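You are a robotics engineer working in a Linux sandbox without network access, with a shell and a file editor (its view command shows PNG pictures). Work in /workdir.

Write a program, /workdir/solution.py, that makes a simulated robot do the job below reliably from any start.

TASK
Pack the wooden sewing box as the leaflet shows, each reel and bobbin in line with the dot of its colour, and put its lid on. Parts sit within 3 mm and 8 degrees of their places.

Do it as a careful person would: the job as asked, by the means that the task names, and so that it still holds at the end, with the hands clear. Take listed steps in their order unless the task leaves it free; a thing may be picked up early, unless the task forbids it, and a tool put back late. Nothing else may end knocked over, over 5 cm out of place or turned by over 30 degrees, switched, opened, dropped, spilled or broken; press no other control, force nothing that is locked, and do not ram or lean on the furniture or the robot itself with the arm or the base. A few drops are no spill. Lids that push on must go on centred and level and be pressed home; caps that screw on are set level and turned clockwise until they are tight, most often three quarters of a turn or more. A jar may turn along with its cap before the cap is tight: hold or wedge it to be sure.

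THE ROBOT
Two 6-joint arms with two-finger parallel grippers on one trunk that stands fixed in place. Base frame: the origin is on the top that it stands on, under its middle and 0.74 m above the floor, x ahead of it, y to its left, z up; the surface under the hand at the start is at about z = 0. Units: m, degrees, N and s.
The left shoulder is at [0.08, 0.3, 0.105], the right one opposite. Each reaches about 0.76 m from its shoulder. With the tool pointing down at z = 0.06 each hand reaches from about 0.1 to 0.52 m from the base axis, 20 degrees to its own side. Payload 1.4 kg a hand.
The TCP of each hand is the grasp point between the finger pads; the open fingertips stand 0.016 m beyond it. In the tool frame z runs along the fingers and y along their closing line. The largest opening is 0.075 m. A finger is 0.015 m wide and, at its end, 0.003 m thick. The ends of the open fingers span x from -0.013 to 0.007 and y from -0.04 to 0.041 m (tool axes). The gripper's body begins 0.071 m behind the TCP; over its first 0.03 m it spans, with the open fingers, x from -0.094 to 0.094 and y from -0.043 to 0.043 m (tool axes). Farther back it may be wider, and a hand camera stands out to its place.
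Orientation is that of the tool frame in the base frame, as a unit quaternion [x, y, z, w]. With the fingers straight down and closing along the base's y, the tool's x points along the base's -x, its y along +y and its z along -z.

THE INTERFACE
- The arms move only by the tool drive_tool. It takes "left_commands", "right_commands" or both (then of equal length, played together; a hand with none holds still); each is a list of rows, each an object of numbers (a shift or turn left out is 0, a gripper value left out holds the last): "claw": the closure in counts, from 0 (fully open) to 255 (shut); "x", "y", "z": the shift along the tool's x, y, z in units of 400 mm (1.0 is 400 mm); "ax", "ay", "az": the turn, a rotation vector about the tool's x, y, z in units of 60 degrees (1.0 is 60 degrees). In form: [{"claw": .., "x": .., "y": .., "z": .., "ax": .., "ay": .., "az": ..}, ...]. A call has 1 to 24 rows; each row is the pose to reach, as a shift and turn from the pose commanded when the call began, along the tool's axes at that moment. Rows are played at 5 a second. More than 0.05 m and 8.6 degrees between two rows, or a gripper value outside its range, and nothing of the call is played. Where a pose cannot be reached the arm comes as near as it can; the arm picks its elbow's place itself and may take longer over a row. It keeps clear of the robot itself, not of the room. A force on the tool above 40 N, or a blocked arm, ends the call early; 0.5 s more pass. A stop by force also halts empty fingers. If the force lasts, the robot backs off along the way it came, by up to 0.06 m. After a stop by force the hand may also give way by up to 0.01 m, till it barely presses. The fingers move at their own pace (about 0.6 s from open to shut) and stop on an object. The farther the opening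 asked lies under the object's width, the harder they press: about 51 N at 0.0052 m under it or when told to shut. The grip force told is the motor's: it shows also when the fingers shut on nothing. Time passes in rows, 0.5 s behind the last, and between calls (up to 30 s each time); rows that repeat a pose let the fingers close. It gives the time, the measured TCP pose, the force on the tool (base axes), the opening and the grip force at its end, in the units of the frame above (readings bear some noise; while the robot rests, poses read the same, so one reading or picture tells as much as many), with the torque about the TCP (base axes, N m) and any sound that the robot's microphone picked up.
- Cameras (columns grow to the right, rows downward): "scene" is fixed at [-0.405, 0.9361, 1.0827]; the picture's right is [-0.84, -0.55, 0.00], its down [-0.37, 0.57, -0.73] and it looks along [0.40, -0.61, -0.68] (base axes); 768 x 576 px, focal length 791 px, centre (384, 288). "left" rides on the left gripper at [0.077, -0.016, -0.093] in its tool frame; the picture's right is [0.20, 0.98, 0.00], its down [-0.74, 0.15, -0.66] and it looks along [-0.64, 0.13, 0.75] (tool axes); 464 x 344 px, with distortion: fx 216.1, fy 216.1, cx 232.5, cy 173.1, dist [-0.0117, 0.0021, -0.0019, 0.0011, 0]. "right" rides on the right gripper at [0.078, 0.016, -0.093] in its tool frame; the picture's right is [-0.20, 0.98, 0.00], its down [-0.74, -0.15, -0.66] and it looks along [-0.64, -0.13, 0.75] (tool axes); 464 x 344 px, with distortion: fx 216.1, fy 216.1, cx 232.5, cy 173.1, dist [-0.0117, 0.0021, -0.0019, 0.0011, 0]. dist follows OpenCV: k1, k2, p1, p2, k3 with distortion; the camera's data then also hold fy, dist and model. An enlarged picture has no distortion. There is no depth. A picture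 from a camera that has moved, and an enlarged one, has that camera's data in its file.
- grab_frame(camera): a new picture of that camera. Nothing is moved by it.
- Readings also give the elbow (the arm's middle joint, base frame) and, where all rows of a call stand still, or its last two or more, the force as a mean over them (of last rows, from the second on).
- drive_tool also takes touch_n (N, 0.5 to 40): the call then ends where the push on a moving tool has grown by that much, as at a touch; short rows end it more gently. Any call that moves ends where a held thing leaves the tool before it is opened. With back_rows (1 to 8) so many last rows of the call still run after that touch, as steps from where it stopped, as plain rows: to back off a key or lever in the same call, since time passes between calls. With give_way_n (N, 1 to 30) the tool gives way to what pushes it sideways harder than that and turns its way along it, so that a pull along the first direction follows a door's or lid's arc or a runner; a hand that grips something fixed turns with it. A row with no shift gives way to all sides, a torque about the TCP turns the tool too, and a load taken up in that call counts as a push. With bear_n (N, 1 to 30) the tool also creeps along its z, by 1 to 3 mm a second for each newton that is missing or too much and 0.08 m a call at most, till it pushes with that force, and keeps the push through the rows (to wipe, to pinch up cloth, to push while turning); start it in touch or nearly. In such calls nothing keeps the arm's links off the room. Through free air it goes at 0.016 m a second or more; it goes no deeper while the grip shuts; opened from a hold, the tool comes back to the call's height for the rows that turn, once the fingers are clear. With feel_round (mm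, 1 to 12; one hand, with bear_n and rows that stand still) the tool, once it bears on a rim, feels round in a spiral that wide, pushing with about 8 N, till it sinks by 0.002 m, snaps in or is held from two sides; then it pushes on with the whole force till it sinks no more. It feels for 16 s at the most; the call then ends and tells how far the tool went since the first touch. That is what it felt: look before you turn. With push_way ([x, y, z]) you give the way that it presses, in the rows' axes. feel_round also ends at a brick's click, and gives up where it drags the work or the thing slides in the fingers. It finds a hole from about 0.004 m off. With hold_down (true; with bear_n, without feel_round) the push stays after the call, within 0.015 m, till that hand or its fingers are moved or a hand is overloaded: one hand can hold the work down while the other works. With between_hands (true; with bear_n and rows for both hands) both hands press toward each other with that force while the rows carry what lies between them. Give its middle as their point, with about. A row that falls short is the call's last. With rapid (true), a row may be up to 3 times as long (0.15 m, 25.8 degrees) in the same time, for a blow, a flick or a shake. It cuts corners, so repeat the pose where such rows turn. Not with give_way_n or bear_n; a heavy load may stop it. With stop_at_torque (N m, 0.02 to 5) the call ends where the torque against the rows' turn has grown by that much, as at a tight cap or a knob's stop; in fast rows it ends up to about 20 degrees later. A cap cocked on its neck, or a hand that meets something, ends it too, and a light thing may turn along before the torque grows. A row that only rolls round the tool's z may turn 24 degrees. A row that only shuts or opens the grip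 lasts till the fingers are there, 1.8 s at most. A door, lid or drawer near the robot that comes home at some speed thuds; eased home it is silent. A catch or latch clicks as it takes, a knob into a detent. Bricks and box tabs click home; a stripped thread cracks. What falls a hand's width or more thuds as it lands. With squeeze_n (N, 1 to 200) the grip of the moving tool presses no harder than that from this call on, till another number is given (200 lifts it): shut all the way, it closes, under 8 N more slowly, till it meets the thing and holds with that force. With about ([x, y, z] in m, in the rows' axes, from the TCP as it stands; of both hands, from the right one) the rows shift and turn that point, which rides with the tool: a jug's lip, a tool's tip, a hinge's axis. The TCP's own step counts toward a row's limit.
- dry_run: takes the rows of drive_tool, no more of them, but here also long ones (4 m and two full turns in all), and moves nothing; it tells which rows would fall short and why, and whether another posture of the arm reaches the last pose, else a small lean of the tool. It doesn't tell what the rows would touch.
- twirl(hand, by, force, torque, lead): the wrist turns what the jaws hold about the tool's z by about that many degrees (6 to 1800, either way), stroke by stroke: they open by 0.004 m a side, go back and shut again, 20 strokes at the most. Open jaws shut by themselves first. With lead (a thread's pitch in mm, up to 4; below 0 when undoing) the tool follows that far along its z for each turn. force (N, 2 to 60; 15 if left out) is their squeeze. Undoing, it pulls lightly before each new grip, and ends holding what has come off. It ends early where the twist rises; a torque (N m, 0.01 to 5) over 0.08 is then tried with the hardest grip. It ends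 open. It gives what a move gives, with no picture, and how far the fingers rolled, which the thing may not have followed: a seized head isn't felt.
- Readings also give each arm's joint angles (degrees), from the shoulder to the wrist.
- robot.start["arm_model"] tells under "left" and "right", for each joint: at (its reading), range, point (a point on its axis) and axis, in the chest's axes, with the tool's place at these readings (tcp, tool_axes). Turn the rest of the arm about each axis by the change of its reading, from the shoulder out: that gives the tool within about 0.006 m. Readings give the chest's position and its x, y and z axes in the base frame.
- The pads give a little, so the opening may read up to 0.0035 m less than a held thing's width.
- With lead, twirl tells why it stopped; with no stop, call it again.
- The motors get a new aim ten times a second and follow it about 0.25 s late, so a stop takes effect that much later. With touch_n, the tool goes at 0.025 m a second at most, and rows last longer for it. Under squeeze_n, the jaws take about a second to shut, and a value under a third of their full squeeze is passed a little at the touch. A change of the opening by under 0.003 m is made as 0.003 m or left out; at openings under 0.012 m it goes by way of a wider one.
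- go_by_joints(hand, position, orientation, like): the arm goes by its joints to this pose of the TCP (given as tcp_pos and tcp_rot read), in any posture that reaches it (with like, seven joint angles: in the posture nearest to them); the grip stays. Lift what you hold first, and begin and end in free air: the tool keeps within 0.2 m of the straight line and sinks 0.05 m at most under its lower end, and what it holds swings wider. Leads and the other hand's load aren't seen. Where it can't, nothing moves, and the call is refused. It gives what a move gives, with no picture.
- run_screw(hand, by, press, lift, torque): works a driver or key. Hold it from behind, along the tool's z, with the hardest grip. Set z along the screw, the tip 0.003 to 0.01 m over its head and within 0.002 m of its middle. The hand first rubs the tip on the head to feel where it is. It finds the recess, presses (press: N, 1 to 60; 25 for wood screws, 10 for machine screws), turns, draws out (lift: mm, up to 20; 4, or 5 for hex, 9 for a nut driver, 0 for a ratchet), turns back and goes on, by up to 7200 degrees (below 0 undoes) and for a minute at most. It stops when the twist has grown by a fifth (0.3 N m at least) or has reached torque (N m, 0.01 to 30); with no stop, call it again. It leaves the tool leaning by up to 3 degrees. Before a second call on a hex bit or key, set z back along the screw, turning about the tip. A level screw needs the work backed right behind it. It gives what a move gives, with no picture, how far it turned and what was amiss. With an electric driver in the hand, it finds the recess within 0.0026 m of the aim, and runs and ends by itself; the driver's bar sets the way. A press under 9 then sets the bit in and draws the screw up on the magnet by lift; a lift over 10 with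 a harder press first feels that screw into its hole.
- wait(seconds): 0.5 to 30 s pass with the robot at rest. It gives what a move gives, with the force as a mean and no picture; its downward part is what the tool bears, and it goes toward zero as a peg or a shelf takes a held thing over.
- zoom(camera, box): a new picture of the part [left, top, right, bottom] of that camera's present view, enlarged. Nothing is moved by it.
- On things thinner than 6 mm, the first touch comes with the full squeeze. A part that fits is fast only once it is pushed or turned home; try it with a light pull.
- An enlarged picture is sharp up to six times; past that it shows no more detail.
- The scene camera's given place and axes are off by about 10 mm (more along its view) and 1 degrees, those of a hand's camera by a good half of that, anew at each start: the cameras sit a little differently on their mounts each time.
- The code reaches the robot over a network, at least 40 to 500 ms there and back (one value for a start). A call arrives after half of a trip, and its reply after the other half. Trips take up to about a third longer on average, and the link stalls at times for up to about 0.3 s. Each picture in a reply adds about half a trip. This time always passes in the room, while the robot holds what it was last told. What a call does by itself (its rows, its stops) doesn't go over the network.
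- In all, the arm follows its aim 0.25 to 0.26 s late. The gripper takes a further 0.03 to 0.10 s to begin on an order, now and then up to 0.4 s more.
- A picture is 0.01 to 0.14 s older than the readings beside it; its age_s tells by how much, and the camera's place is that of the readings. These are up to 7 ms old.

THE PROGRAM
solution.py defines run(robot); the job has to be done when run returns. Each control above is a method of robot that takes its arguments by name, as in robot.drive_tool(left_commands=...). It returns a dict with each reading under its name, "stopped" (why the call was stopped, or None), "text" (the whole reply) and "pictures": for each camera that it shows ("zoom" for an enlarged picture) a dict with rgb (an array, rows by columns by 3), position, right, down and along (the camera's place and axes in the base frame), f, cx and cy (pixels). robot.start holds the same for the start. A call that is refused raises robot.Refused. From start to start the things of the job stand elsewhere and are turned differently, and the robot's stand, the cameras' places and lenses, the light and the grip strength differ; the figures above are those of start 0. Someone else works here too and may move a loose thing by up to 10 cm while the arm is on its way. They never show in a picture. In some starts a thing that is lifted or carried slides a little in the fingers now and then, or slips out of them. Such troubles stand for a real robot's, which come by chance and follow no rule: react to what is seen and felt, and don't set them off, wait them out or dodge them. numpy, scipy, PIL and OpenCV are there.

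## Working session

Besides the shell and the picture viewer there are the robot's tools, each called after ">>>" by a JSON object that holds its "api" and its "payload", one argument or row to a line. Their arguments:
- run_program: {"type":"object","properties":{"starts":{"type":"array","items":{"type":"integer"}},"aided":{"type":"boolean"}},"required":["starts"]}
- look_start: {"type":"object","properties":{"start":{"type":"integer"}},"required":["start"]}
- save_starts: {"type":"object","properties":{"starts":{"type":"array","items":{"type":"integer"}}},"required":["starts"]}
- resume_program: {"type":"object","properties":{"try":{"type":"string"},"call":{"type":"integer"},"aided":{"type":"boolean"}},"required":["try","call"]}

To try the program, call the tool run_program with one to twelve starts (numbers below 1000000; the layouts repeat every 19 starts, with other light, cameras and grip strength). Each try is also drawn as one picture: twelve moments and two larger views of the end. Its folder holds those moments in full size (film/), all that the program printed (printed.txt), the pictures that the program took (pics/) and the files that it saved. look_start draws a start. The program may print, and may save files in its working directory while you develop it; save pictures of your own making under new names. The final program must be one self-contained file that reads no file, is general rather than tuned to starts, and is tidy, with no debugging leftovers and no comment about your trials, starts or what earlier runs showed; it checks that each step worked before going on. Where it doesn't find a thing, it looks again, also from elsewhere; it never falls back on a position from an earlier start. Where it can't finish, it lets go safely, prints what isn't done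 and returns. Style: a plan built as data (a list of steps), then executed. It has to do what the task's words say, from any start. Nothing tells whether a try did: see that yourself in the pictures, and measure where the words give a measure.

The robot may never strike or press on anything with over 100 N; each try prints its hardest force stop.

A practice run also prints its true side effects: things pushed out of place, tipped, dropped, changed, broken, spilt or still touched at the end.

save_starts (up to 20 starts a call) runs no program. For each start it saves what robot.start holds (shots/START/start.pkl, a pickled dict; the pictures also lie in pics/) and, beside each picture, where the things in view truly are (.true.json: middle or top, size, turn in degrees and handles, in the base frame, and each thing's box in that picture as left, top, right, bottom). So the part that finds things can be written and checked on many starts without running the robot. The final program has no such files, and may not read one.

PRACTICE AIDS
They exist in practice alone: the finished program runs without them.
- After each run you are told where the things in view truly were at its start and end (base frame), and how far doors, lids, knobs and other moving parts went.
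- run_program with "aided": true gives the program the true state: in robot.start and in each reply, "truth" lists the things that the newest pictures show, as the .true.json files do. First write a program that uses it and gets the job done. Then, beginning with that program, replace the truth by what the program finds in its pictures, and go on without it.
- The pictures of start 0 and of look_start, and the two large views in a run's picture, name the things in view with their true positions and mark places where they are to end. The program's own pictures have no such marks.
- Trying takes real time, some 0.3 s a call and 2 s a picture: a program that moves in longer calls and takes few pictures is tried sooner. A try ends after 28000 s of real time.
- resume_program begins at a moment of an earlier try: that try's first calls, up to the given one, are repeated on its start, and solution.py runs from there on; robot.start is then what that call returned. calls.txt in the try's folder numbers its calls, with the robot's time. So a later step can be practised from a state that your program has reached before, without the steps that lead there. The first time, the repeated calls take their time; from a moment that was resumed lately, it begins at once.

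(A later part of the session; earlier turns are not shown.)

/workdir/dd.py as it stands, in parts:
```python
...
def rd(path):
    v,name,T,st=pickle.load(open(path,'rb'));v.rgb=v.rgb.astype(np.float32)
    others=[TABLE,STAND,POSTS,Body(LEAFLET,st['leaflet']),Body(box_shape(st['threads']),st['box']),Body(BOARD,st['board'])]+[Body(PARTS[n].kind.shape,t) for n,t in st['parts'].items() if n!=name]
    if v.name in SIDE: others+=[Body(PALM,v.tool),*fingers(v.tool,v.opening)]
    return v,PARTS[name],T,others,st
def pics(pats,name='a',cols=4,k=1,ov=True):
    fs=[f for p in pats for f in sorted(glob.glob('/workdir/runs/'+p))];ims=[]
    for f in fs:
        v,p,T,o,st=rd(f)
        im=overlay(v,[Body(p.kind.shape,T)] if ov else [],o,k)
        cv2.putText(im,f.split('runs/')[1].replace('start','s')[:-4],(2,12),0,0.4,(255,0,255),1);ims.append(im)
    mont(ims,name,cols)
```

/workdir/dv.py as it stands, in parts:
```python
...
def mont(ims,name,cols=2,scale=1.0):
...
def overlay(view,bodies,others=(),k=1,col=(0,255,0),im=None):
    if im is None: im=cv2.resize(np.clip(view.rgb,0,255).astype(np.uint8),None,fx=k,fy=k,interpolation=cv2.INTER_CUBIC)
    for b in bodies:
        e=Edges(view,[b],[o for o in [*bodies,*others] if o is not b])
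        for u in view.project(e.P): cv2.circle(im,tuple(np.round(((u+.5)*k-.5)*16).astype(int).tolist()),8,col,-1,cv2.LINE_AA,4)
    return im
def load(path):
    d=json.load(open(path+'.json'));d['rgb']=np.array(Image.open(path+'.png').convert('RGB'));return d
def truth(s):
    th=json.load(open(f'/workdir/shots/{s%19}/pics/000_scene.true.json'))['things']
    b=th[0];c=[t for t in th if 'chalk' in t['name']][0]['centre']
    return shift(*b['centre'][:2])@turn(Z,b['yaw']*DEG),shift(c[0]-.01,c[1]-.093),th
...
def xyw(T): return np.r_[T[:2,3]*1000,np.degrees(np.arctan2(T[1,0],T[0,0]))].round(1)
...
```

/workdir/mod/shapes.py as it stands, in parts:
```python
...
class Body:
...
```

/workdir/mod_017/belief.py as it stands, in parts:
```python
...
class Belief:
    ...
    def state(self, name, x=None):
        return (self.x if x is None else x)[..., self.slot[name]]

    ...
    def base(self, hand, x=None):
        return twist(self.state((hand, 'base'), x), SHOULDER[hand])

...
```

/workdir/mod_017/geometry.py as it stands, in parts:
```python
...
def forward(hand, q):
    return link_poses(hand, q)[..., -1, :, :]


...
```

```bash
cd /workdir; cat mod/skills.py mod/dev.py probe_feel.py dv.py dd.py
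```

```text
from search import *

# ---------------------------------------------------------------- taking and placing

SQUEEZE = 40


def turned(cov, T):
    """The covariance of a twist, given in the axes of pose T, in the outer axes."""
    R = block_diag(T[:3, :3], T[:3, :3])
    return R @ cov @ R.T


def alike(A, B):
    d = untwist(A @ inv(B), B[:3, 3])
    return length(d[:3]) < 8 * MM and length(d[3:]) < 10 * DEG


class Packer(Finder):
    """Takes parts and sets them down under the hands' cameras."""

    def router(self, part, goal):
        return Router(self.belief, self.terrain(part), part.kind, goal, part.T)

    def approach(self, move, opening=None):
        """Brings the tool to where it can come straight down; tells whether it could."""
        if not np.isfinite(move.cost):
            raise Trouble('no grip fits')
        self.park(*set(SIDE) - {move.hand})
        above, below = (self.belief.joints(move.hand, shift(z=z) @ move.tool) for z in (move.lift, 0))
        try:
            self.travel(move.hand, above, opening, [below])
        except Trouble as trouble:
            dev('  approach', trouble)
            if 'no free way' not in str(trouble):
                raise
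            self.belief.shunned[move.hand].append((below, 20))
            return False
        self.arms[move.hand].home_in(shift(z=move.lift) @ move.tool, opening)
        return True

    def close_up(self, hand, *bodies):
        return self.picture(hand, np.vstack([b.centre + 1.5 * (b.corners - b.centre) for b in bodies]), 4.5)

    def study(self, part, hand):
        """Looks at a part from close by, and tells how far above its ground it seems to be."""
        self.align(self.picture(hand))
        view, shape = self.close_up(hand, part.body), part.kind.shape
        sighting = Sighting(view, part.body, self.scenery(view, part), part.kind.colour, spread((4, 4, 1.5), (4, 4, 4)))
        T, tilt = sighting.T, np.arccos(min(abs(sighting.T[Z, Z]), 1))
        dev('  study', f'{sighting.match:.2f} {sighting.score:.2f} {sighting.seen:.2f}', (T - part.T)[:3, 3] / MM, f'tilt {tilt / DEG:.1f}')
        dump(self, view, part, part.T, 'study')  # dev
        if sighting.match + sighting.score < 0.9:
            raise Trouble(f'the {part.name} is not where it was')
        centre, level = apply(T, shape.centre), min(tilt, 90 * DEG - tilt) < 5 * DEG
        if tilt < 5 * DEG or part.kind.round:
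            heading = T[:2, X if tilt < 5 * DEG else Z]
            pitch = np.arccos(np.clip(T[Z, Z], -1, 1))
            T = shift(*centre) @ turn(Z, np.arctan2(*heading[::-1])) @ turn(Y, np.round(pitch / (90 * DEG)) * 90 * DEG if level else pitch) @ shift(*-shape.centre)
        above = np.clip(apply(T, shape.points)[:, Z].min() - self.ground(centre), -4 * MM, 4 * MM) * level
        part.T = shift(z=-above) @ T
        return above

    def take(self, part, goal):
        move = self.router(part, goal).take(part.T)
        for _ in range(6):
            if not self.approach(move, opening_for(move.width, GAP + min(move.room / 2, 5 * MM))):
                move = self.router(part, goal).take(part.T)
                continue
            above = self.study(part, move.hand)
            last, move = move, self.router(part, goal).take(part.T, nearness=2.0)
            dev('  take', move.hand, f'cost {move.cost:.1f} room {move.room / MM:.1f} above {above / MM:.1f}')
            if move.hand == last.hand and alike(move.tool, last.tool):
                break
        else:
            raise Trouble(f'no grip on the {part.name}')
        arm, tool = self.arms[move.hand], shift(z=above) @ move.tool
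        opening = opening_for(move.width, GAP + min(move.room / 2, 5 * MM))
        arm.home_in(shift(z=move.lift - 4 * MM) @ tool, opening)
        arm.glide(tool, 8 * MM)
        grip = inv(arm.tool) @ shift(z=above) @ part.T
        dev('  down', (arm.tool - tool)[:3, 3] / MM)
        arm.grip(0, squeeze_n=SQUEEZE)
        dev('  grip', f'{arm.opening / MM:.1f}', move.width / MM)
        if not -4.5 * MM < arm.opening - move.width < 1.5 * MM:
            arm.grip(opening)
            arm.rise(shift(z=move.lift) @ tool)
            raise Trouble(f'the fingers missed the {part.name}')
        self.held, self.holder, self.width = part, move.hand, move.width
        self.belief.put('load', shift(y=-apply(grip, part.kind.shape.centre)[Y]) @ grip, spread(0, 0))
        arm.rise(shift(z=move.lift) @ tool)
        self.check_load()

    def check_load(self):
        """Measures how the part sits in the fingers; it may have slid."""
        view = self.close_up(self.holder, Body(self.held.kind.shape, self.load()))
        part, body, others = self.held, Body(self.held.kind.shape, self.load()), self.scenery(view, self.held)
        dump(self, view, part, body.T, 'load')  # dev
        firm, slid = (Sighting(view, body, others, part.kind.colour, turned(cov, view.tool))
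                      for cov in (spread((1.5, 0.6, 1.5), 0.8), spread((4, 0.6, 4), (1.5, 6, 1.5))))
        sighting = slid if slid.score > firm.score + 0.08 else firm
        d = untwist(inv(view.tool) @ sighting.T @ inv(body.T) @ view.tool, apply(inv(view.tool), body.centre))  # dev
        dev('  load', 'SLID' * (sighting is slid), f'{sighting.match:.2f} {firm.score:.2f} {slid.score:.2f} {sighting.seen:.2f}', d[:3] / MM, d[3:] / DEG)
        if sighting.quality > 0.45:
            self.belief.put('load', inv(view.tool) @ sighting.T, spread(0, 0))

    def over(self, move, height):
        """The tool's pose that holds the part so high over its seat."""
        grip = self.belief.place('load')
        return shift(z=height) @ self.held.kind.nearest(self.goal(self.held), move.tool @ grip) @ inv(grip)

    def off_seat(self, move):
        """How far the held part's foot is from its seat."""
        return untwist(self.arms[self.holder].tool @ inv(self.over(move, 0)), self.goal(self.held)[:3, 3])

    def put(self, goal):
        part, arm = self.held, self.arms[self.holder]
        for _ in range(5):
            move = self.router(part, goal).put(self.holder, self.belief.place('load'), self.width)
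            dev('  put', f'cost {move.cost:.1f} room {move.room / MM:.1f}', move.final)
            if self.approach(move):
                break
        else:
            raise Trouble(f'no way to set the {part.name} down')
        if move.final:
            self.insert(move)
        else:
            arm.glide(shift(z=4 * MM) @ move.tool)
            arm.glide(shift(z=-2 * MM) @ move.tool, 2 * MM)
        tool = arm.tool
        arm.grip(opening_for(move.width, LET_GO + min(move.room / 2, 4 * MM)))
        self.held, part.packed, part.T = None, move.final, move.T
        arm.rise(shift(z=move.lift) @ tool)
        if move.final:
            self.inspect(part, arm.hand)

    def insert(self, move):
        part, arm, catch = self.held, self.arms[self.holder], self.held.catch * MM
        self.belief.loosen('box', spread((0.7, 0.7, 0), (0, 0, 0.2)))
        self.align(self.picture(self.holder))
        for k in range(6):
            arm.home_in(self.over(move, catch + 3 * MM))
            before = arm.tool  # dev
            view = self.picture(self.holder)
            score = self.align(view)
            if k == 0:
                dump(self, view, part, self.load(), 'wide')  # dev
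                self.check_load()
            miss = self.off_seat(move)
            dev('  miss', miss[:3] / MM - (0, 0, part.catch + 3), miss[3:] / DEG, 'seen', (arm.tool - before)[:3, 3] / MM, f'{score["box"]:.2f}')
            if length(miss[:2]) < 0.55 * MM:
                break
        for height in sorted({max(catch - 7 * MM, 0), 0}, reverse=True):
            arm.glide(self.over(move, height), 2.5 * MM if height or catch < 8 * MM else 6 * MM)
            dev('  in', height / MM, self.off_seat(move)[:3] / MM, arm.force)
            if part.push:
                break
        if part.push:
            arm.press(self.over(move, 0), self.goal(part)[:3, 3], part.push)
            dev('  after', self.off_seat(move)[:3] / MM, arm.force)

    def inspect(self, part, hand):
        self.align(self.picture(hand))
        view = self.close_up(hand, part.body)
        dump(self, view, part, part.T, 'seat')  # dev
        sighting = Sighting(view, part.body, self.scenery(view, part), part.kind.colour, spread((1, 1, 2.5), (4, 4, 1)))
        dev('  seat', f'{sighting.match:.2f} {sighting.score:.2f} {sighting.seen:.2f}', (sighting.T - part.T)[:3, 3] / MM, f'tilt {np.arccos(sighting.T[Z, Z]) / DEG:.1f}')
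import time,pickle,numpy as np
from PIL import Image
np.set_printoptions(precision=1,suppress=True,linewidth=200)
def dev(*a):
    with open('dev.txt','a') as f: print(*a,file=f)
def keep(w,name):
    import copy
    c=copy.copy(w);c.robot=None;c.arms={h:copy.copy(a) for h,a in w.arms.items()}
    for a in c.arms.values(): a.robot=None
    c.lens={k:copy.copy(v) for k,v in w.lens.items()}
    for v in c.lens.values(): v.rgb=v.hidden=None;v.maps={}
    c.parts={n:(p.T,p.packed) for n,p in w.parts.items()};c.held=w.held and w.held.name
    c.landmarks=list(w.landmarks);c.leaflet=w.leaflet.T
    pickle.dump(c.__dict__,open(f'{name}.pkl','wb'))
def restore(w,path):
    from shapes import box_shape,BOARD,Body,LEAFLET
    d=pickle.load(open(path,'rb'));robot=w.robot;parts=w.parts
    w.__dict__.update(d);w.robot=robot;w.parts=parts
    for n,(T,k) in d['parts'].items(): parts[n].T,parts[n].packed=T,k
    w.held=d['held'] and parts[d['held']];w.landmarks=dict(box=box_shape(w.threads()),board=BOARD);w.leaflet=Body(LEAFLET,d['leaflet'])
    for a in w.arms.values(): a.robot=robot
class Counted:
    """numbers the calls like calls.txt"""
    def __init__(s,r,n=0): s.r,s.n,s.start,s.Refused,s.t=r,n,r.start,r.Refused,0
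    def __getattr__(s,k):
        def f(**a):
            s.n+=1;o=getattr(s.r,k)(**a);s.t=o.get('time',s.t);return o
        return f
def snap(w,view,bodies,name):
    import cv2
    from vision import Edges
    im=cv2.resize(np.clip(view.rgb,0,255).astype(np.uint8),None,fx=1.5,fy=1.5)
    for b in bodies:
        e=Edges(view,[b],[o for o in w.scenery(view) if o.shape is not b.shape])
        for u in view.project(e.P): cv2.circle(im,tuple(np.round(((u+.5)*1.5-.5)*16).astype(int).tolist()),8,(0,255,0),-1,cv2.LINE_AA,4)
    Image.fromarray(im).save(f'{w.robot.n:04d}_{name.replace(" ","_")}.jpg',quality=88)
def dump(w,view,part,T,tag):
    import copy
    from shapes import TABLE,STAND,POSTS
    v=copy.copy(view);v.rgb=np.clip(np.round(v.rgb),0,255).astype(np.uint8);v.maps={};v.__dict__.pop('hsv',0)
    w.things();st=dict(parts={n:p.T for n,p in w.parts.items() if p.T is not None},box=w.belief.place('box'),board=w.belief.place('board'),leaflet=w.leaflet.T,threads=w.threads())
    pickle.dump((v,part.name,T,st),open(f'd{w.robot.n:04d}_{tag}_{part.name.replace(" ","_")}.pkl','wb'))
import sys,pickle,time; sys.path.insert(0,'/workdir/mod')
from skills import *
class P(Packer):
    def tr(self,tag):
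        key=self.held.name.split()[-1];r=self.robot.zoom(camera=self.holder,box=[132,100,332,250]);g=self.goal(self.held)
        ts=[t for t in r.get('truth',[]) if key in t['name']];bx=[t for t in r.get('truth',[]) if 'sewing box' in t['name'] and 'lid' not in t['name']]
        if ts and bx:
            B=shift(*bx[0]['centre'][:2])@turn(Z,bx[0]['yaw']*DEG);c=apply(inv(self.belief.place('box'))@g,self.held.kind.shape.centre)
            t=min(ts,key=lambda t:length(apply(B,c)-t['centre']));dev('    TRUE',tag,(t['centre']-apply(B,c))/MM,'tilt',t['tilt'])
    def insert(self,move):
        part,arm,catch=self.held,self.arms[self.holder],self.held.catch*MM
        self.belief.loosen('box',spread((0.7,0.7,0),(0,0,0.2)))
        self.align(self.picture(self.holder))
        for off,F in (((2.5,0),8),((0,-2.5),4),((-2,2),12),((0,0),8)):
            if part.push and off==(0,-2.5): continue
            O=shift(off[0]*MM,off[1]*MM)
            for k in range(2):
                arm.home_in(O@self.over(move,catch+3*MM))
                self.align(self.picture(self.holder))
                if k==0: self.check_load()
            dev('  try',off,F,'at',self.off_seat(move)[:3]/MM,'trail',(arm.aim-arm.q)/DEG*10)
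            arm.glide(O@self.over(move,catch-3*MM),2.5*MM)
            dev('  touch',self.off_seat(move)[:3]/MM,arm.force,self.robot.t);self.tr('touch')
            try: arm.feel(5,F)
            except Trouble as e: dev('  T',e)
            dev('  felt',self.off_seat(move)[:3]/MM,self.off_seat(move)[3:]/DEG,arm.force,self.robot.t);self.tr('felt')
            self.check_load();dev('  seen',self.off_seat(move)[:3]/MM,self.off_seat(move)[3:]/DEG)
            if off!=(0,0):
                arm.rise(shift(z=catch+12*MM-self.off_seat(move)[Z])@arm.tool);dev('  risen trail',(arm.aim-arm.q)/DEG*10)
def run(robot):
    robot=Counted(robot);w=P(robot);t0=time.time()
    w.survey();keep(w,f'state{robot.n}')
    dev('survey',robot.n,robot.t,round(time.time()-t0),[n for n,p in w.parts.items() if p.T is None])
    for n in ('chalk','needle tube','pincushion','black bobbin','divider','lid'):
        p=w.parts[n]
        try:
          for k in range(4):
            dev(n,robot.n,robot.t,round(time.time()-t0))
            if p.T is None: break
            w.take(p,w.goal(p));w.put(w.goal(p))
            if p.packed: break
        except Trouble as e:
            dev('TROUBLE',e)
            if w.held: break
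        keep(w,f'state{robot.n}')
import sys,pickle,json,time,glob; sys.path.insert(0,'/workdir/mod')
from vision import *
from PIL import Image
np.set_printoptions(precision=3,suppress=True,linewidth=170)
def mont(ims,name,cols=2,scale=1.0):
    ims=[np.clip(np.asarray(i),0,255).astype(np.uint8) for i in ims]
    if scale!=1: ims=[cv2.resize(i,None,fx=scale,fy=scale,interpolation=cv2.INTER_AREA if scale<1 else cv2.INTER_CUBIC) for i in ims]
    h=max(i.shape[0] for i in ims);w=max(i.shape[1] for i in ims)
    W=np.zeros((h*((len(ims)+cols-1)//cols),w*cols,3),np.uint8)
    for k,i in enumerate(ims):
        if i.ndim==2: i=np.dstack([i]*3)
        W[(k//cols)*h:(k//cols)*h+i.shape[0],(k%cols)*w:(k%cols)*w+i.shape[1]]=i[...,:3]
    Image.fromarray(W).save('/workdir/v/'+name+'.png')
def overlay(view,bodies,others=(),k=1,col=(0,255,0),im=None):
    if im is None: im=cv2.resize(np.clip(view.rgb,0,255).astype(np.uint8),None,fx=k,fy=k,interpolation=cv2.INTER_CUBIC)
    for b in bodies:
        e=Edges(view,[b],[o for o in [*bodies,*others] if o is not b])
        for u in view.project(e.P): cv2.circle(im,tuple(np.round(((u+.5)*k-.5)*16).astype(int).tolist()),8,col,-1,cv2.LINE_AA,4)
    return im
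def load(path):
    d=json.load(open(path+'.json'));d['rgb']=np.array(Image.open(path+'.png').convert('RGB'));return d
def truth(s):
    th=json.load(open(f'/workdir/shots/{s%19}/pics/000_scene.true.json'))['things']
    b=th[0];c=[t for t in th if 'chalk' in t['name']][0]['centre']
    return shift(*b['centre'][:2])@turn(Z,b['yaw']*DEG),shift(c[0]-.01,c[1]-.093),th
def start(s): return pickle.load(open(f'/workdir/shots/{s}/start.pkl','rb'))
def read(r,h): return pose(Rotation.from_quat(r[h+'_tcp_rot']),r[h+'_tcp_pos'])
def xyw(T): return np.r_[T[:2,3]*1000,np.degrees(np.arctan2(T[1,0],T[0,0]))].round(1)
def offline(s,run=None):
    from search import Finder as World
    class R: start=globals()['start'](s%19)
    p=sorted(glob.glob(f'/workdir/runs/{run or "*"}_start{s}/survey.pkl'))[-1]
    views,belief,gain=pickle.load(open(p,'rb'))
    w=World(R());w.belief=belief;w.gain=gain;w.landmarks=dict(box=box_shape(),board=BOARD)
    for a in w.arms.values(): a.belief=belief
    for v in views.values(): v.rgb=v.rgb.astype(np.float32)
    return w,views
def true_parts(s):
    out={};n=dict(reel=0,bobbin=0)
    th=truth(s)[2]
    order=[t for t in th if 'reel' in t['name'] or 'bobbin' in t['name']]
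    k=-1
    for t in order:
        if 'reel' in t['name']: k+=1
        out[THREADS[min(k,4)]+(' reel' if 'reel' in t['name'] else ' bobbin')]=t
    for t in th:
        for a,b in (('tape','tape measure'),('cushion','pincushion'),('tube','needle tube'),('chalk','chalk'),('thimble','thimble'),('divider','divider'),('lid','lid')):
            if a in t['name']: out[b]=t
    return out
def show(run,pats,name='a',cols=2,scale=1.0):
    fs=[f for p in pats for f in sorted(glob.glob(f'/workdir/runs/{run}/{p}'))]
    print([f.split('/')[-1] for f in fs]);mont([np.array(Image.open(f).convert('RGB')) for f in fs],name,cols,scale)
from dv import *
from world import make_parts
PARTS={p.name:p for p in make_parts()}
def rd(path):
    v,name,T,st=pickle.load(open(path,'rb'));v.rgb=v.rgb.astype(np.float32)
    others=[TABLE,STAND,POSTS,Body(LEAFLET,st['leaflet']),Body(box_shape(st['threads']),st['box']),Body(BOARD,st['board'])]+[Body(PARTS[n].kind.shape,t) for n,t in st['parts'].items() if n!=name]
    if v.name in SIDE: others+=[Body(PALM,v.tool),*fingers(v.tool,v.opening)]
    return v,PARTS[name],T,others,st
def pics(pats,name='a',cols=4,k=1,ov=True):
    fs=[f for p in pats for f in sorted(glob.glob('/workdir/runs/'+p))];ims=[]
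    for f in fs:
        v,p,T,o,st=rd(f)
        im=overlay(v,[Body(p.kind.shape,T)] if ov else [],o,k)
        cv2.putText(im,f.split('runs/')[1].replace('start','s')[:-4],(2,12),0,0.4,(255,0,255),1);ims.append(im)
    mont(ims,name,cols)
```

```bash
cd /workdir; export OMP_NUM_THREADS=1; cat > t.py <<'E'
from dv import *
from belief import *
np.set_printoptions(precision=2)
for s in (3,12):
    log,b,B0,down,sg=pickle.load(open(f'runs/019_start{s}/sysid.pkl','rb'))
    print(s,'down',down/DEG,sg)
    # true pose vs aim-predicted
    def pred(q): return inv(B0)@b.base('left')@forward('left',q+b.state(('left','zeros')))
    for ph in (1,2):
      for name in dict.fromkeys(l[0] for l in log):
        E=[];Q=[];E2=[]
        for l in log:
            if l[0]!=name: continue
            aim,q,T=l[ph]
            E.append((T[:3,3]-pred(aim)[:3,3])/MM);Q.append((q-aim)/DEG);E2.append((T[:3,3]-pred(q)[:3,3])/MM)
        E,Q,E2=map(np.array,(E,Q,E2))
        print(ph,f'{name:7}','true-aim',E.mean(0),E.std(0),'true-q',E2.mean(0),E2.std(0),'q-aim',Q.mean(0),Q.std(0))
    print('glide effect (true b - true a - commanded)')
    for name in dict.fromkeys(l[0] for l in log):
        D=np.array([((l[2][2]-l[1][2])[:3,3]-(pred(l[2][0])-pred(l[1][0]))[:3,3])/MM for l in log if l[0]==name])
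        D2=np.array([((l[2][2]-l[1][2])[:3,3]-(pred(l[2][1])-pred(l[1][1]))[:3,3])/MM for l in log if l[0]==name])
        print(f'{name:7}',D.mean(0),D.std(0),'vs q',D2.mean(0),D2.std(0))
E
python t.py
```

```text
3 down [ 0.   -0.11  1.74 -1.64 -0.    0.  ] [ 1 -1  1 -1  1  1]
1 cur     true-aim [ 1.61 -0.35 -0.82] [0.58 0.3  0.68] true-q [0.64 0.14 0.1 ] [0.2  0.11 0.14] q-aim [-0.08  0.28 -0.11  0.2  -0.19 -0.08] [0.13 0.1  0.22 0.14 0.1  0.15]
1 slow    true-aim [ 2.2  -0.38 -1.14] [0.56 0.38 0.39] true-q [0.81 0.05 0.07] [0.1  0.2  0.12] q-aim [-0.07  0.45 -0.24  0.31 -0.3  -0.23] [0.07 0.18 0.24 0.14 0.09 0.12]
1 step    true-aim [ 2.01 -0.44 -1.85] [0.81 0.53 0.54] true-q [ 0.55  0.11 -0.02] [0.46 0.12 0.11] q-aim [-0.15  0.44 -0.1   0.2  -0.2  -0.14] [0.15 0.13 0.21 0.13 0.12 0.18]
1 expo    true-aim [ 2.43 -1.02 -1.7 ] [0.46 0.66 0.33] true-q [0.8  0.13 0.07] [0.13 0.06 0.07] q-aim [-0.05  0.34  0.06  0.18 -0.49 -0.16] [0.1  0.2  0.27 0.11 0.12 0.11]
1 dither  true-aim [-0.12  0.39 -0.01] [0.35 0.19 0.56] true-q [-0.05  0.22  0.22] [0.24 0.1  0.16] q-aim [ 0.02  0.12 -0.1   0.07 -0.01 -0.01] [0.08 0.07 0.12 0.09 0.1  0.1 ]
1 small   true-aim [ 1.52 -0.2  -0.77] [0.51 0.47 0.59] true-q [0.82 0.11 0.18] [0.09 0.18 0.1 ] q-aim [-0.02  0.32 -0.16  0.22 -0.19 -0.1 ] [0.1  0.1  0.21 0.17 0.1  0.14]
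2 cur     true-aim [ 1.12 -0.25 -0.52] [0.5  0.27 0.6 ] true-q [0.52 0.03 0.07] [0.16 0.14 0.13] q-aim [-0.02  0.39 -0.31  0.36 -0.17 -0.03] [0.1  0.08 0.19 0.12 0.09 0.12]
2 slow    true-aim [ 1.43 -0.41 -1.02] [0.64 0.43 0.49] true-q [0.52 0.17 0.03] [0.3  0.09 0.11] q-aim [-0.04  0.44 -0.27  0.38 -0.22 -0.16] [0.07 0.13 0.19 0.1  0.09 0.1 ]
2 step    true-aim [ 1.51 -0.38 -1.28] [0.81 0.22 0.93] true-q [0.66 0.12 0.08] [0.34 0.14 0.1 ] q-aim [-0.03  0.41 -0.16  0.26 -0.25 -0.07] [0.09 0.16 0.1  0.09 0.08 0.18]
2 expo    true-aim [ 1.78 -0.35 -0.54] [0.65 0.46 0.73] true-q [0.73 0.16 0.1 ] [0.15 0.13 0.17] q-aim [ 0.01  0.32 -0.21  0.3  -0.39 -0.11] [0.07 0.13 0.2  0.14 0.07 0.09]
2 dither  true-aim [-0.3  -0.06  0.09] [0.34 0.33 0.58] true-q [-0.06  0.2   0.12] [0.24 0.1  0.09] q-aim [ 0.04  0.21 -0.23  0.31 -0.02 -0.  ] [0.04 0.08 0.1  0.09 0.09 0.11]
2 small   true-aim [ 1.04 -0.28 -0.91] [0.35 0.32 0.29] true-q [ 0.44  0.16 -0.02] [0.16 0.14 0.13] q-aim [-0.01  0.36 -0.21  0.3  -0.19 -0.07] [0.06 0.13 0.19 0.12 0.09 0.11]
glide effect (true b - true a - commanded)
cur     [-0.48  0.1   0.3 ] [0.44 0.32 0.58] vs q [-0.12 -0.1  -0.02] [0.28 0.13 0.22]
slow    [-0.77 -0.03  0.12] [0.44 0.45 0.63] vs q [-0.29  0.12 -0.04] [0.32 0.25 0.09]
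step    [-0.5   0.07  0.56] [0.47 0.54 1.1 ] vs q [0.12 0.01 0.1 ] [0.44 0.2  0.17]
expo    [-0.65  0.67  1.16] [0.55 0.77 0.57] vs q [-0.07  0.03  0.02] [0.12 0.13 0.2 ]
dither  [-0.17 -0.45  0.1 ] [0.11 0.39 0.61] vs q [-0.01 -0.03 -0.1 ] [0.42 0.13 0.12]
small   [-0.48 -0.08 -0.14] [0.47 0.38 0.77] vs q [-0.38  0.04 -0.2 ] [0.22 0.16 0.2 ]
12 down [-0.   -0.14  1.79 -1.65  0.   -0.  ] [ 1 -1  1 -1  1  1]
1 cur     true-aim [ 0.51  4.09 -1.39] [0.54 0.41 0.51] true-q [-0.48  2.85 -0.29] [0.15 0.18 0.09] q-aim [-0.11  0.44 -0.27  0.3  -0.29 -0.13] [0.08 0.18 0.28 0.17 0.12 0.07]
1 slow    true-aim [ 0.37  3.83 -1.13] [0.48 0.24 0.39] true-q [-0.44  2.85 -0.28] [0.09 0.11 0.11] q-aim [-0.07  0.47 -0.37  0.4  -0.25 -0.19] [0.06 0.16 0.16 0.1  0.12 0.11]
1 step    true-aim [ 0.83  3.86 -2.17] [1.21 0.73 0.85] true-q [-0.45  2.92 -0.28] [0.13 0.13 0.07] q-aim [-0.09  0.4  -0.03  0.17 -0.31 -0.16] [0.2  0.22 0.38 0.25 0.08 0.15]
1 expo    true-aim [ 1.26  4.2  -1.64] [0.4  0.28 0.46] true-q [-0.4   2.89 -0.24] [0.06 0.12 0.1 ] q-aim [-0.11  0.44 -0.18  0.33 -0.43 -0.2 ] [0.05 0.26 0.38 0.32 0.08 0.1 ]
1 dither  true-aim [-1.13  1.98 -0.21] [0.57 0.76 0.68] true-q [-0.94  2.34 -0.27] [0.1  0.19 0.08] q-aim [ 0.05  0.05 -0.07  0.08  0.04  0.  ] [0.1  0.1  0.17 0.16 0.09 0.16]
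1 small   true-aim [ 0.12  4.05 -0.6 ] [0.54 0.75 0.55] true-q [-0.44  2.85 -0.23] [0.14 0.1  0.09] q-aim [-0.07  0.33 -0.32  0.26 -0.26 -0.14] [0.14 0.18 0.33 0.21 0.11 0.14]
2 cur     true-aim [ 0.83  3.5  -0.83] [0.33 0.42 0.68] true-q [-0.56  2.66 -0.27] [0.13 0.22 0.13] q-aim [-0.1   0.38 -0.3   0.45 -0.29 -0.11] [0.09 0.13 0.22 0.19 0.13 0.07]
2 slow    true-aim [ 0.68  3.41 -0.13] [0.53 0.45 0.67] true-q [-0.58  2.49 -0.23] [0.14 0.18 0.08] q-aim [-0.11  0.37 -0.45  0.55 -0.26 -0.18] [0.07 0.18 0.3  0.16 0.12 0.14]
2 step    true-aim [ 0.92  3.1  -0.58] [0.81 0.52 0.76] true-q [-0.46  2.61 -0.24] [0.2  0.24 0.09] q-aim [-0.04  0.31 -0.26  0.46 -0.31 -0.11] [0.11 0.15 0.22 0.18 0.08 0.1 ]
2 expo    true-aim [ 0.78  3.66 -0.2 ] [0.65 0.32 0.45] true-q [-0.48  2.85 -0.28] [0.1  0.11 0.07] q-aim [-0.04  0.32 -0.38  0.5  -0.39 -0.11] [0.1  0.22 0.36 0.22 0.09 0.1 ]
2 dither  true-aim [-0.62  1.57  0.75] [0.74 0.52 1.4 ] true-q [-1.02  2.   -0.21] [0.27 0.23 0.05] q-aim [-0.    0.1  -0.33  0.45  0.04 -0.01] [0.04 0.08 0.37 0.26 0.1  0.14]
2 small   true-aim [ 0.6  3.1 -0.4] [0.45 0.54 0.86] true-q [-0.6   2.65 -0.16] [0.11 0.15 0.1 ] q-aim [-0.04  0.26 -0.22  0.39 -0.26 -0.13] [0.11 0.16 0.16 0.15 0.1  0.14]
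glide effect (true b - true a - commanded)
cur     [ 0.32 -0.58  0.56] [0.35 0.39 0.71] vs q [-0.08 -0.2   0.02] [0.13 0.1  0.17]
slow    [ 0.31 -0.42  1.  ] [0.41 0.4  0.7 ] vs q [-0.13 -0.35  0.04] [0.2  0.16 0.16]
step    [ 0.1  -0.76  1.59] [0.8  0.35 0.83] vs q [-0.01 -0.3   0.05] [0.23 0.27 0.14]
expo    [-0.48 -0.54  1.44] [0.52 0.47 0.54] vs q [-0.08 -0.03 -0.05] [0.14 0.16 0.1 ]
dither  [ 0.52 -0.41  0.97] [0.47 0.4  1.04] vs q [-0.08 -0.34  0.05] [0.26 0.28 0.05]
small   [ 0.48 -0.94  0.2 ] [0.56 0.49 0.99] vs q [-0.16 -0.21  0.06] [0.2  0.2  0.15]
```

```bash
cd /workdir; for r in 018_start3 018_start0 018_start4; do echo == $r; grep -A14 '^lid' runs/$r/dev.txt | cut -c1-220; done; grep -h "down" runs/017_*/dev.txt | awk '{printf "%s ", $0} NR%5==0{print ""}' | cut -c1-200; ls runs/018_start3 | tail -20
```

```text
== 018_start3
lid 254 457.6 1157
  study 0.67 0.36 0.41 [0.4 4.1 1.7] tilt 1.7
  take left cost 0.3 room 99.5 above -4.0
  down [-6.5 -1.3 36.2]
  grip 38.4 16.0
TROUBLE the fingers missed the lid
== 018_start0
== 018_start4
  down [-0.4  1.8  3.3]   down [ 1.2 -0.7  2.7]   down [ 0.3 -0.4 -2.6]   down [ 0.7 -1.2  2.2]   down [-0.9  0.4  0.1] 
  down [-0.3  1.2 -0.1]   down [-0.  -1.   0.4]   down [ 1.3 -1.1  4.5]   down [ 1.7 -0.1  3.6]   down [ 1.  -1.1  3.2] 
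  down [ 0.1 -0.5  1.5]   down [ 0.1  0.3 -0.4]   down [ 0.7 -0.1  0.9]   down [1.6 0.3 3.3]   down [-0.   0.4  0.1] 
  down [ 0.4 -0.9  0.5]   down [ 0.5  1.  -0.7]   down [ 0.3  0.9 -4.4]   down [-0.1  0.1 -0.6]   down [-2.  -0.  -7.2] 
  down [ 0.3 -1.5  0.8]   down [ 0.5  0.6 -3.6]   down [0.7 0.7 4.7]   down [-0.2  0.6  0.9]   down [-0.2 -0.4  2. ] 
  down [ 0.5  0.2 -0.9]   down [ 0.7 -0.5  2.6]   down [1.6 0.5 0.8]   down [ 1.   1.5 -3.6]   down [ 0.6  1.4 -0.7] 
  down [ 0.8 -2.4  1.8]   down [-0.2  0.7 -0.2]   down [-0.1  0.1  0.6]   down [ 0.8 -0.9  0.5]   down [-0.8 -0.3  0.1] 
  down [ 0.4 -0.1  1.2]   down [ 1.2 -0.3  1.3]   down [ 1.3 -0.5  2.7]   down [-0.8  0.2  0.1]   down [0.2 0.7 1. ] 
  down [-0.9  0.6  1.2] 
d0228_load_pincushion.pkl
d0232_load_pincushion.pkl
d0239_load_pincushion.pkl
d0243_seat_pincushion.pkl
d0249_study_black_bobbin.pkl
d0254_study_divider.pkl
d0260_study_lid.pkl
dev.txt
film
film.png
pics
printed.txt
solution.py
state113.pkl
state178.pkl
state243.pkl
state249.pkl
state254.pkl
state265.pkl
state47.pkl
```

View /workdir/start0/pics/000_scene.png

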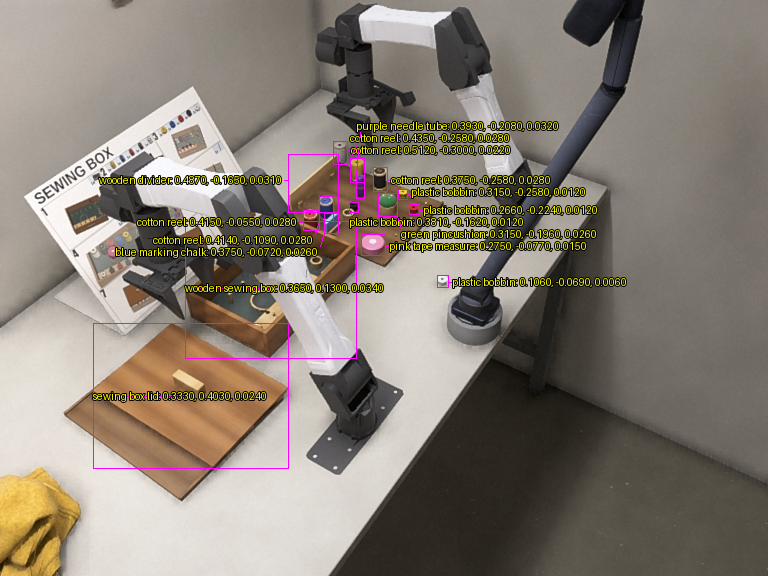

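```bash
cd /workdir; export OMP_NUM_THREADS=1; cat > t.py <<'E'
from dd import *
v,p,T,o,st=rd('runs/018_start3/d0260_study_lid.pkl')
print(xyw(T),T[2,3],truth(3)[2][-1], [t for t in truth(3)[2] if 'lid' in t['name']])
print(v.tool)
a=overlay(v,[Body(LID,T)],o,1.5)
fs=sorted(glob.glob('runs/018_start3/pics/*.png'));print(fs[-4:]);print(sorted(glob.glob('runs/018_start3/film/*')))
im=np.array(Image.open(sorted(glob.glob('runs/018_start3/film/*.png'))[-1]).convert('RGB'))
mont([a,cv2.resize(im,a.shape[1::-1])],'a',2)
E
python t.py; tail -8 runs/018_start3/calls.txt | cut -c1-200; grep -i lid runs/018_start3/printed.txt | head -3
```

```text
[319.4 558.7 175. ] -0.0007649577669269166 {'name': 'blue marking chalk', 'centre': [0.375, 0.028, 0.026], 'size': [0.04, 0.008, 0.04], 'yaw': -90.0, 'tilt': 0, 'foot_top_z': [0.006, 0.046], 'box': [461, 186, 489, 201]} []
[[-1.   0.1 -0.   0.3]
 [ 0.1  1.   0.   0.6]
 [ 0.   0.  -1.   0.1]
 [ 0.   0.   0.   1. ]]
['runs/018_start3/pics/286_left.png', 'runs/018_start3/pics/287_zoom.png', 'runs/018_start3/pics/293_left.png', 'runs/018_start3/pics/294_zoom.png']
['runs/018_start3/film/00_0s.png', 'runs/018_start3/film/01_16s.png', 'runs/018_start3/film/02_40s.png', 'runs/018_start3/film/03_62s.png', 'runs/018_start3/film/04_80s.png', 'runs/018_start3/film/05_112s.png', 'runs/018_start3/film/06_161s.png', 'runs/018_start3/film/07_206s.png', 'runs/018_start3/film/08_261s.png', 'runs/018_start3/film/09_327s.png', 'runs/018_start3/film/10_412s.png', 'runs/018_start3/film/11_475s.png']
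258 467.7 s drive_tool
259 467.8 s grab_frame
260 467.9 s zoom
261 470.3 s drive_tool
262 472.3 s drive_tool
263 473.0 s drive_tool
264 473.8 s drive_tool
265 474.9 s drive_tool
```

View /workdir/v/a.png

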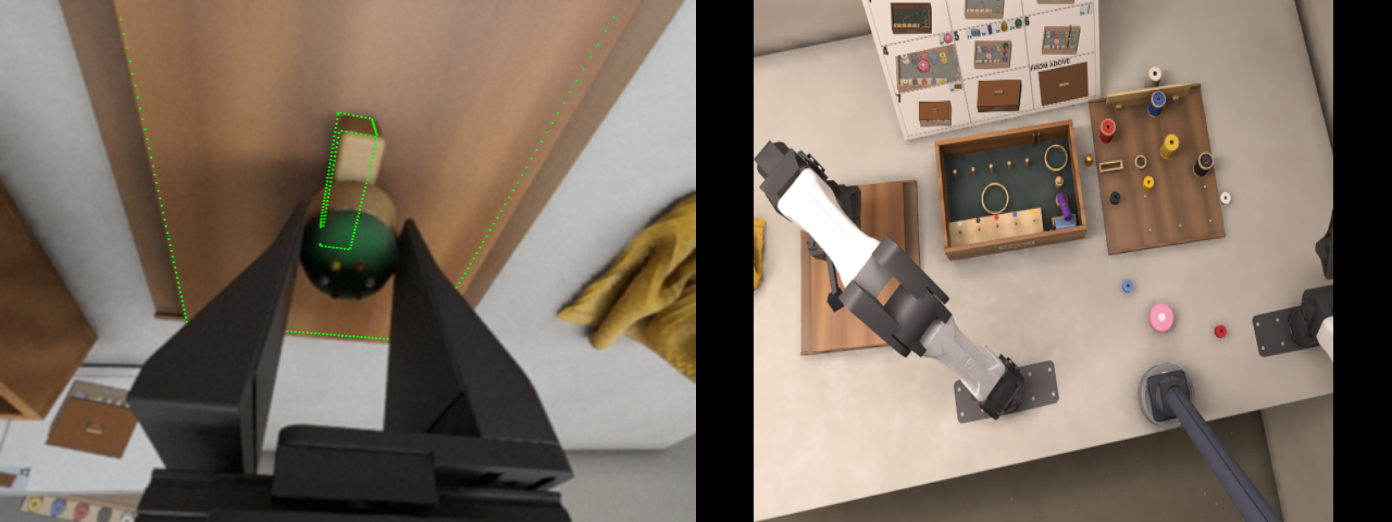

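```bash
cd /workdir; export OMP_NUM_THREADS=1; sed -n '/^pincushion/,$p' runs/018_start3/dev.txt | tail -22 | cut -c1-200; cat > t.py <<'E'
from dd import *
pics(['018_start3/d0239*','018_start3/d0243*','018_start3/d0249*'],'a',3)
E
python t.py
```

```text
  risen trail [  2.1 -15.4  -6.2  10.4  -5.7  -1.2]
  load  0.88 0.44 0.39 0.99 [-0.2  0.1  0.4] [ 0.2  0.2 -0.1]
  try (0, 0) 8 at [ 0.3 -0.6  3.1] trail [  5.6 -19.4   0.2   2.5  -0.6   2.8]
  touch [-0.7 -0.7  2.9] [ 0.9 -2.6  3.6] 418.7
    TRUE touch [-0.5 -0.2  0.7] tilt 6
  felt [-1.7 -3.2 -0.1] [-0.4 -0.5  0.1] [-5.1  3.3 12.2] 435.9
    TRUE felt [ 0.5 -1.2 -0.3] tilt 3
  load  0.89 0.39 0.41 0.90 [-0.   0.1  1. ] [ 0.1  0.3 -0.1]
  seen [-1.7 -3.2 -1. ] [-0.  -0.2  0.1]
  seat 0.92 0.39 0.93 [-0.4 -0.1  1.8] tilt 5.1
black bobbin 243 439.3 1082
  study 0.38 0.25 1.00 [-4.7  1.6 -1.4] tilt 5.2
TROUBLE the black bobbin is not where it was
divider 249 449.8 1117
  study 0.07 0.26 0.74 [-19.8  -2.3  -0.1] tilt 7.3
TROUBLE the divider is not where it was
lid 254 457.6 1157
  study 0.67 0.36 0.41 [0.4 4.1 1.7] tilt 1.7
  take left cost 0.3 room 99.5 above -4.0
  down [-6.5 -1.3 36.2]
  grip 38.4 16.0
TROUBLE the fingers missed the lid
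```

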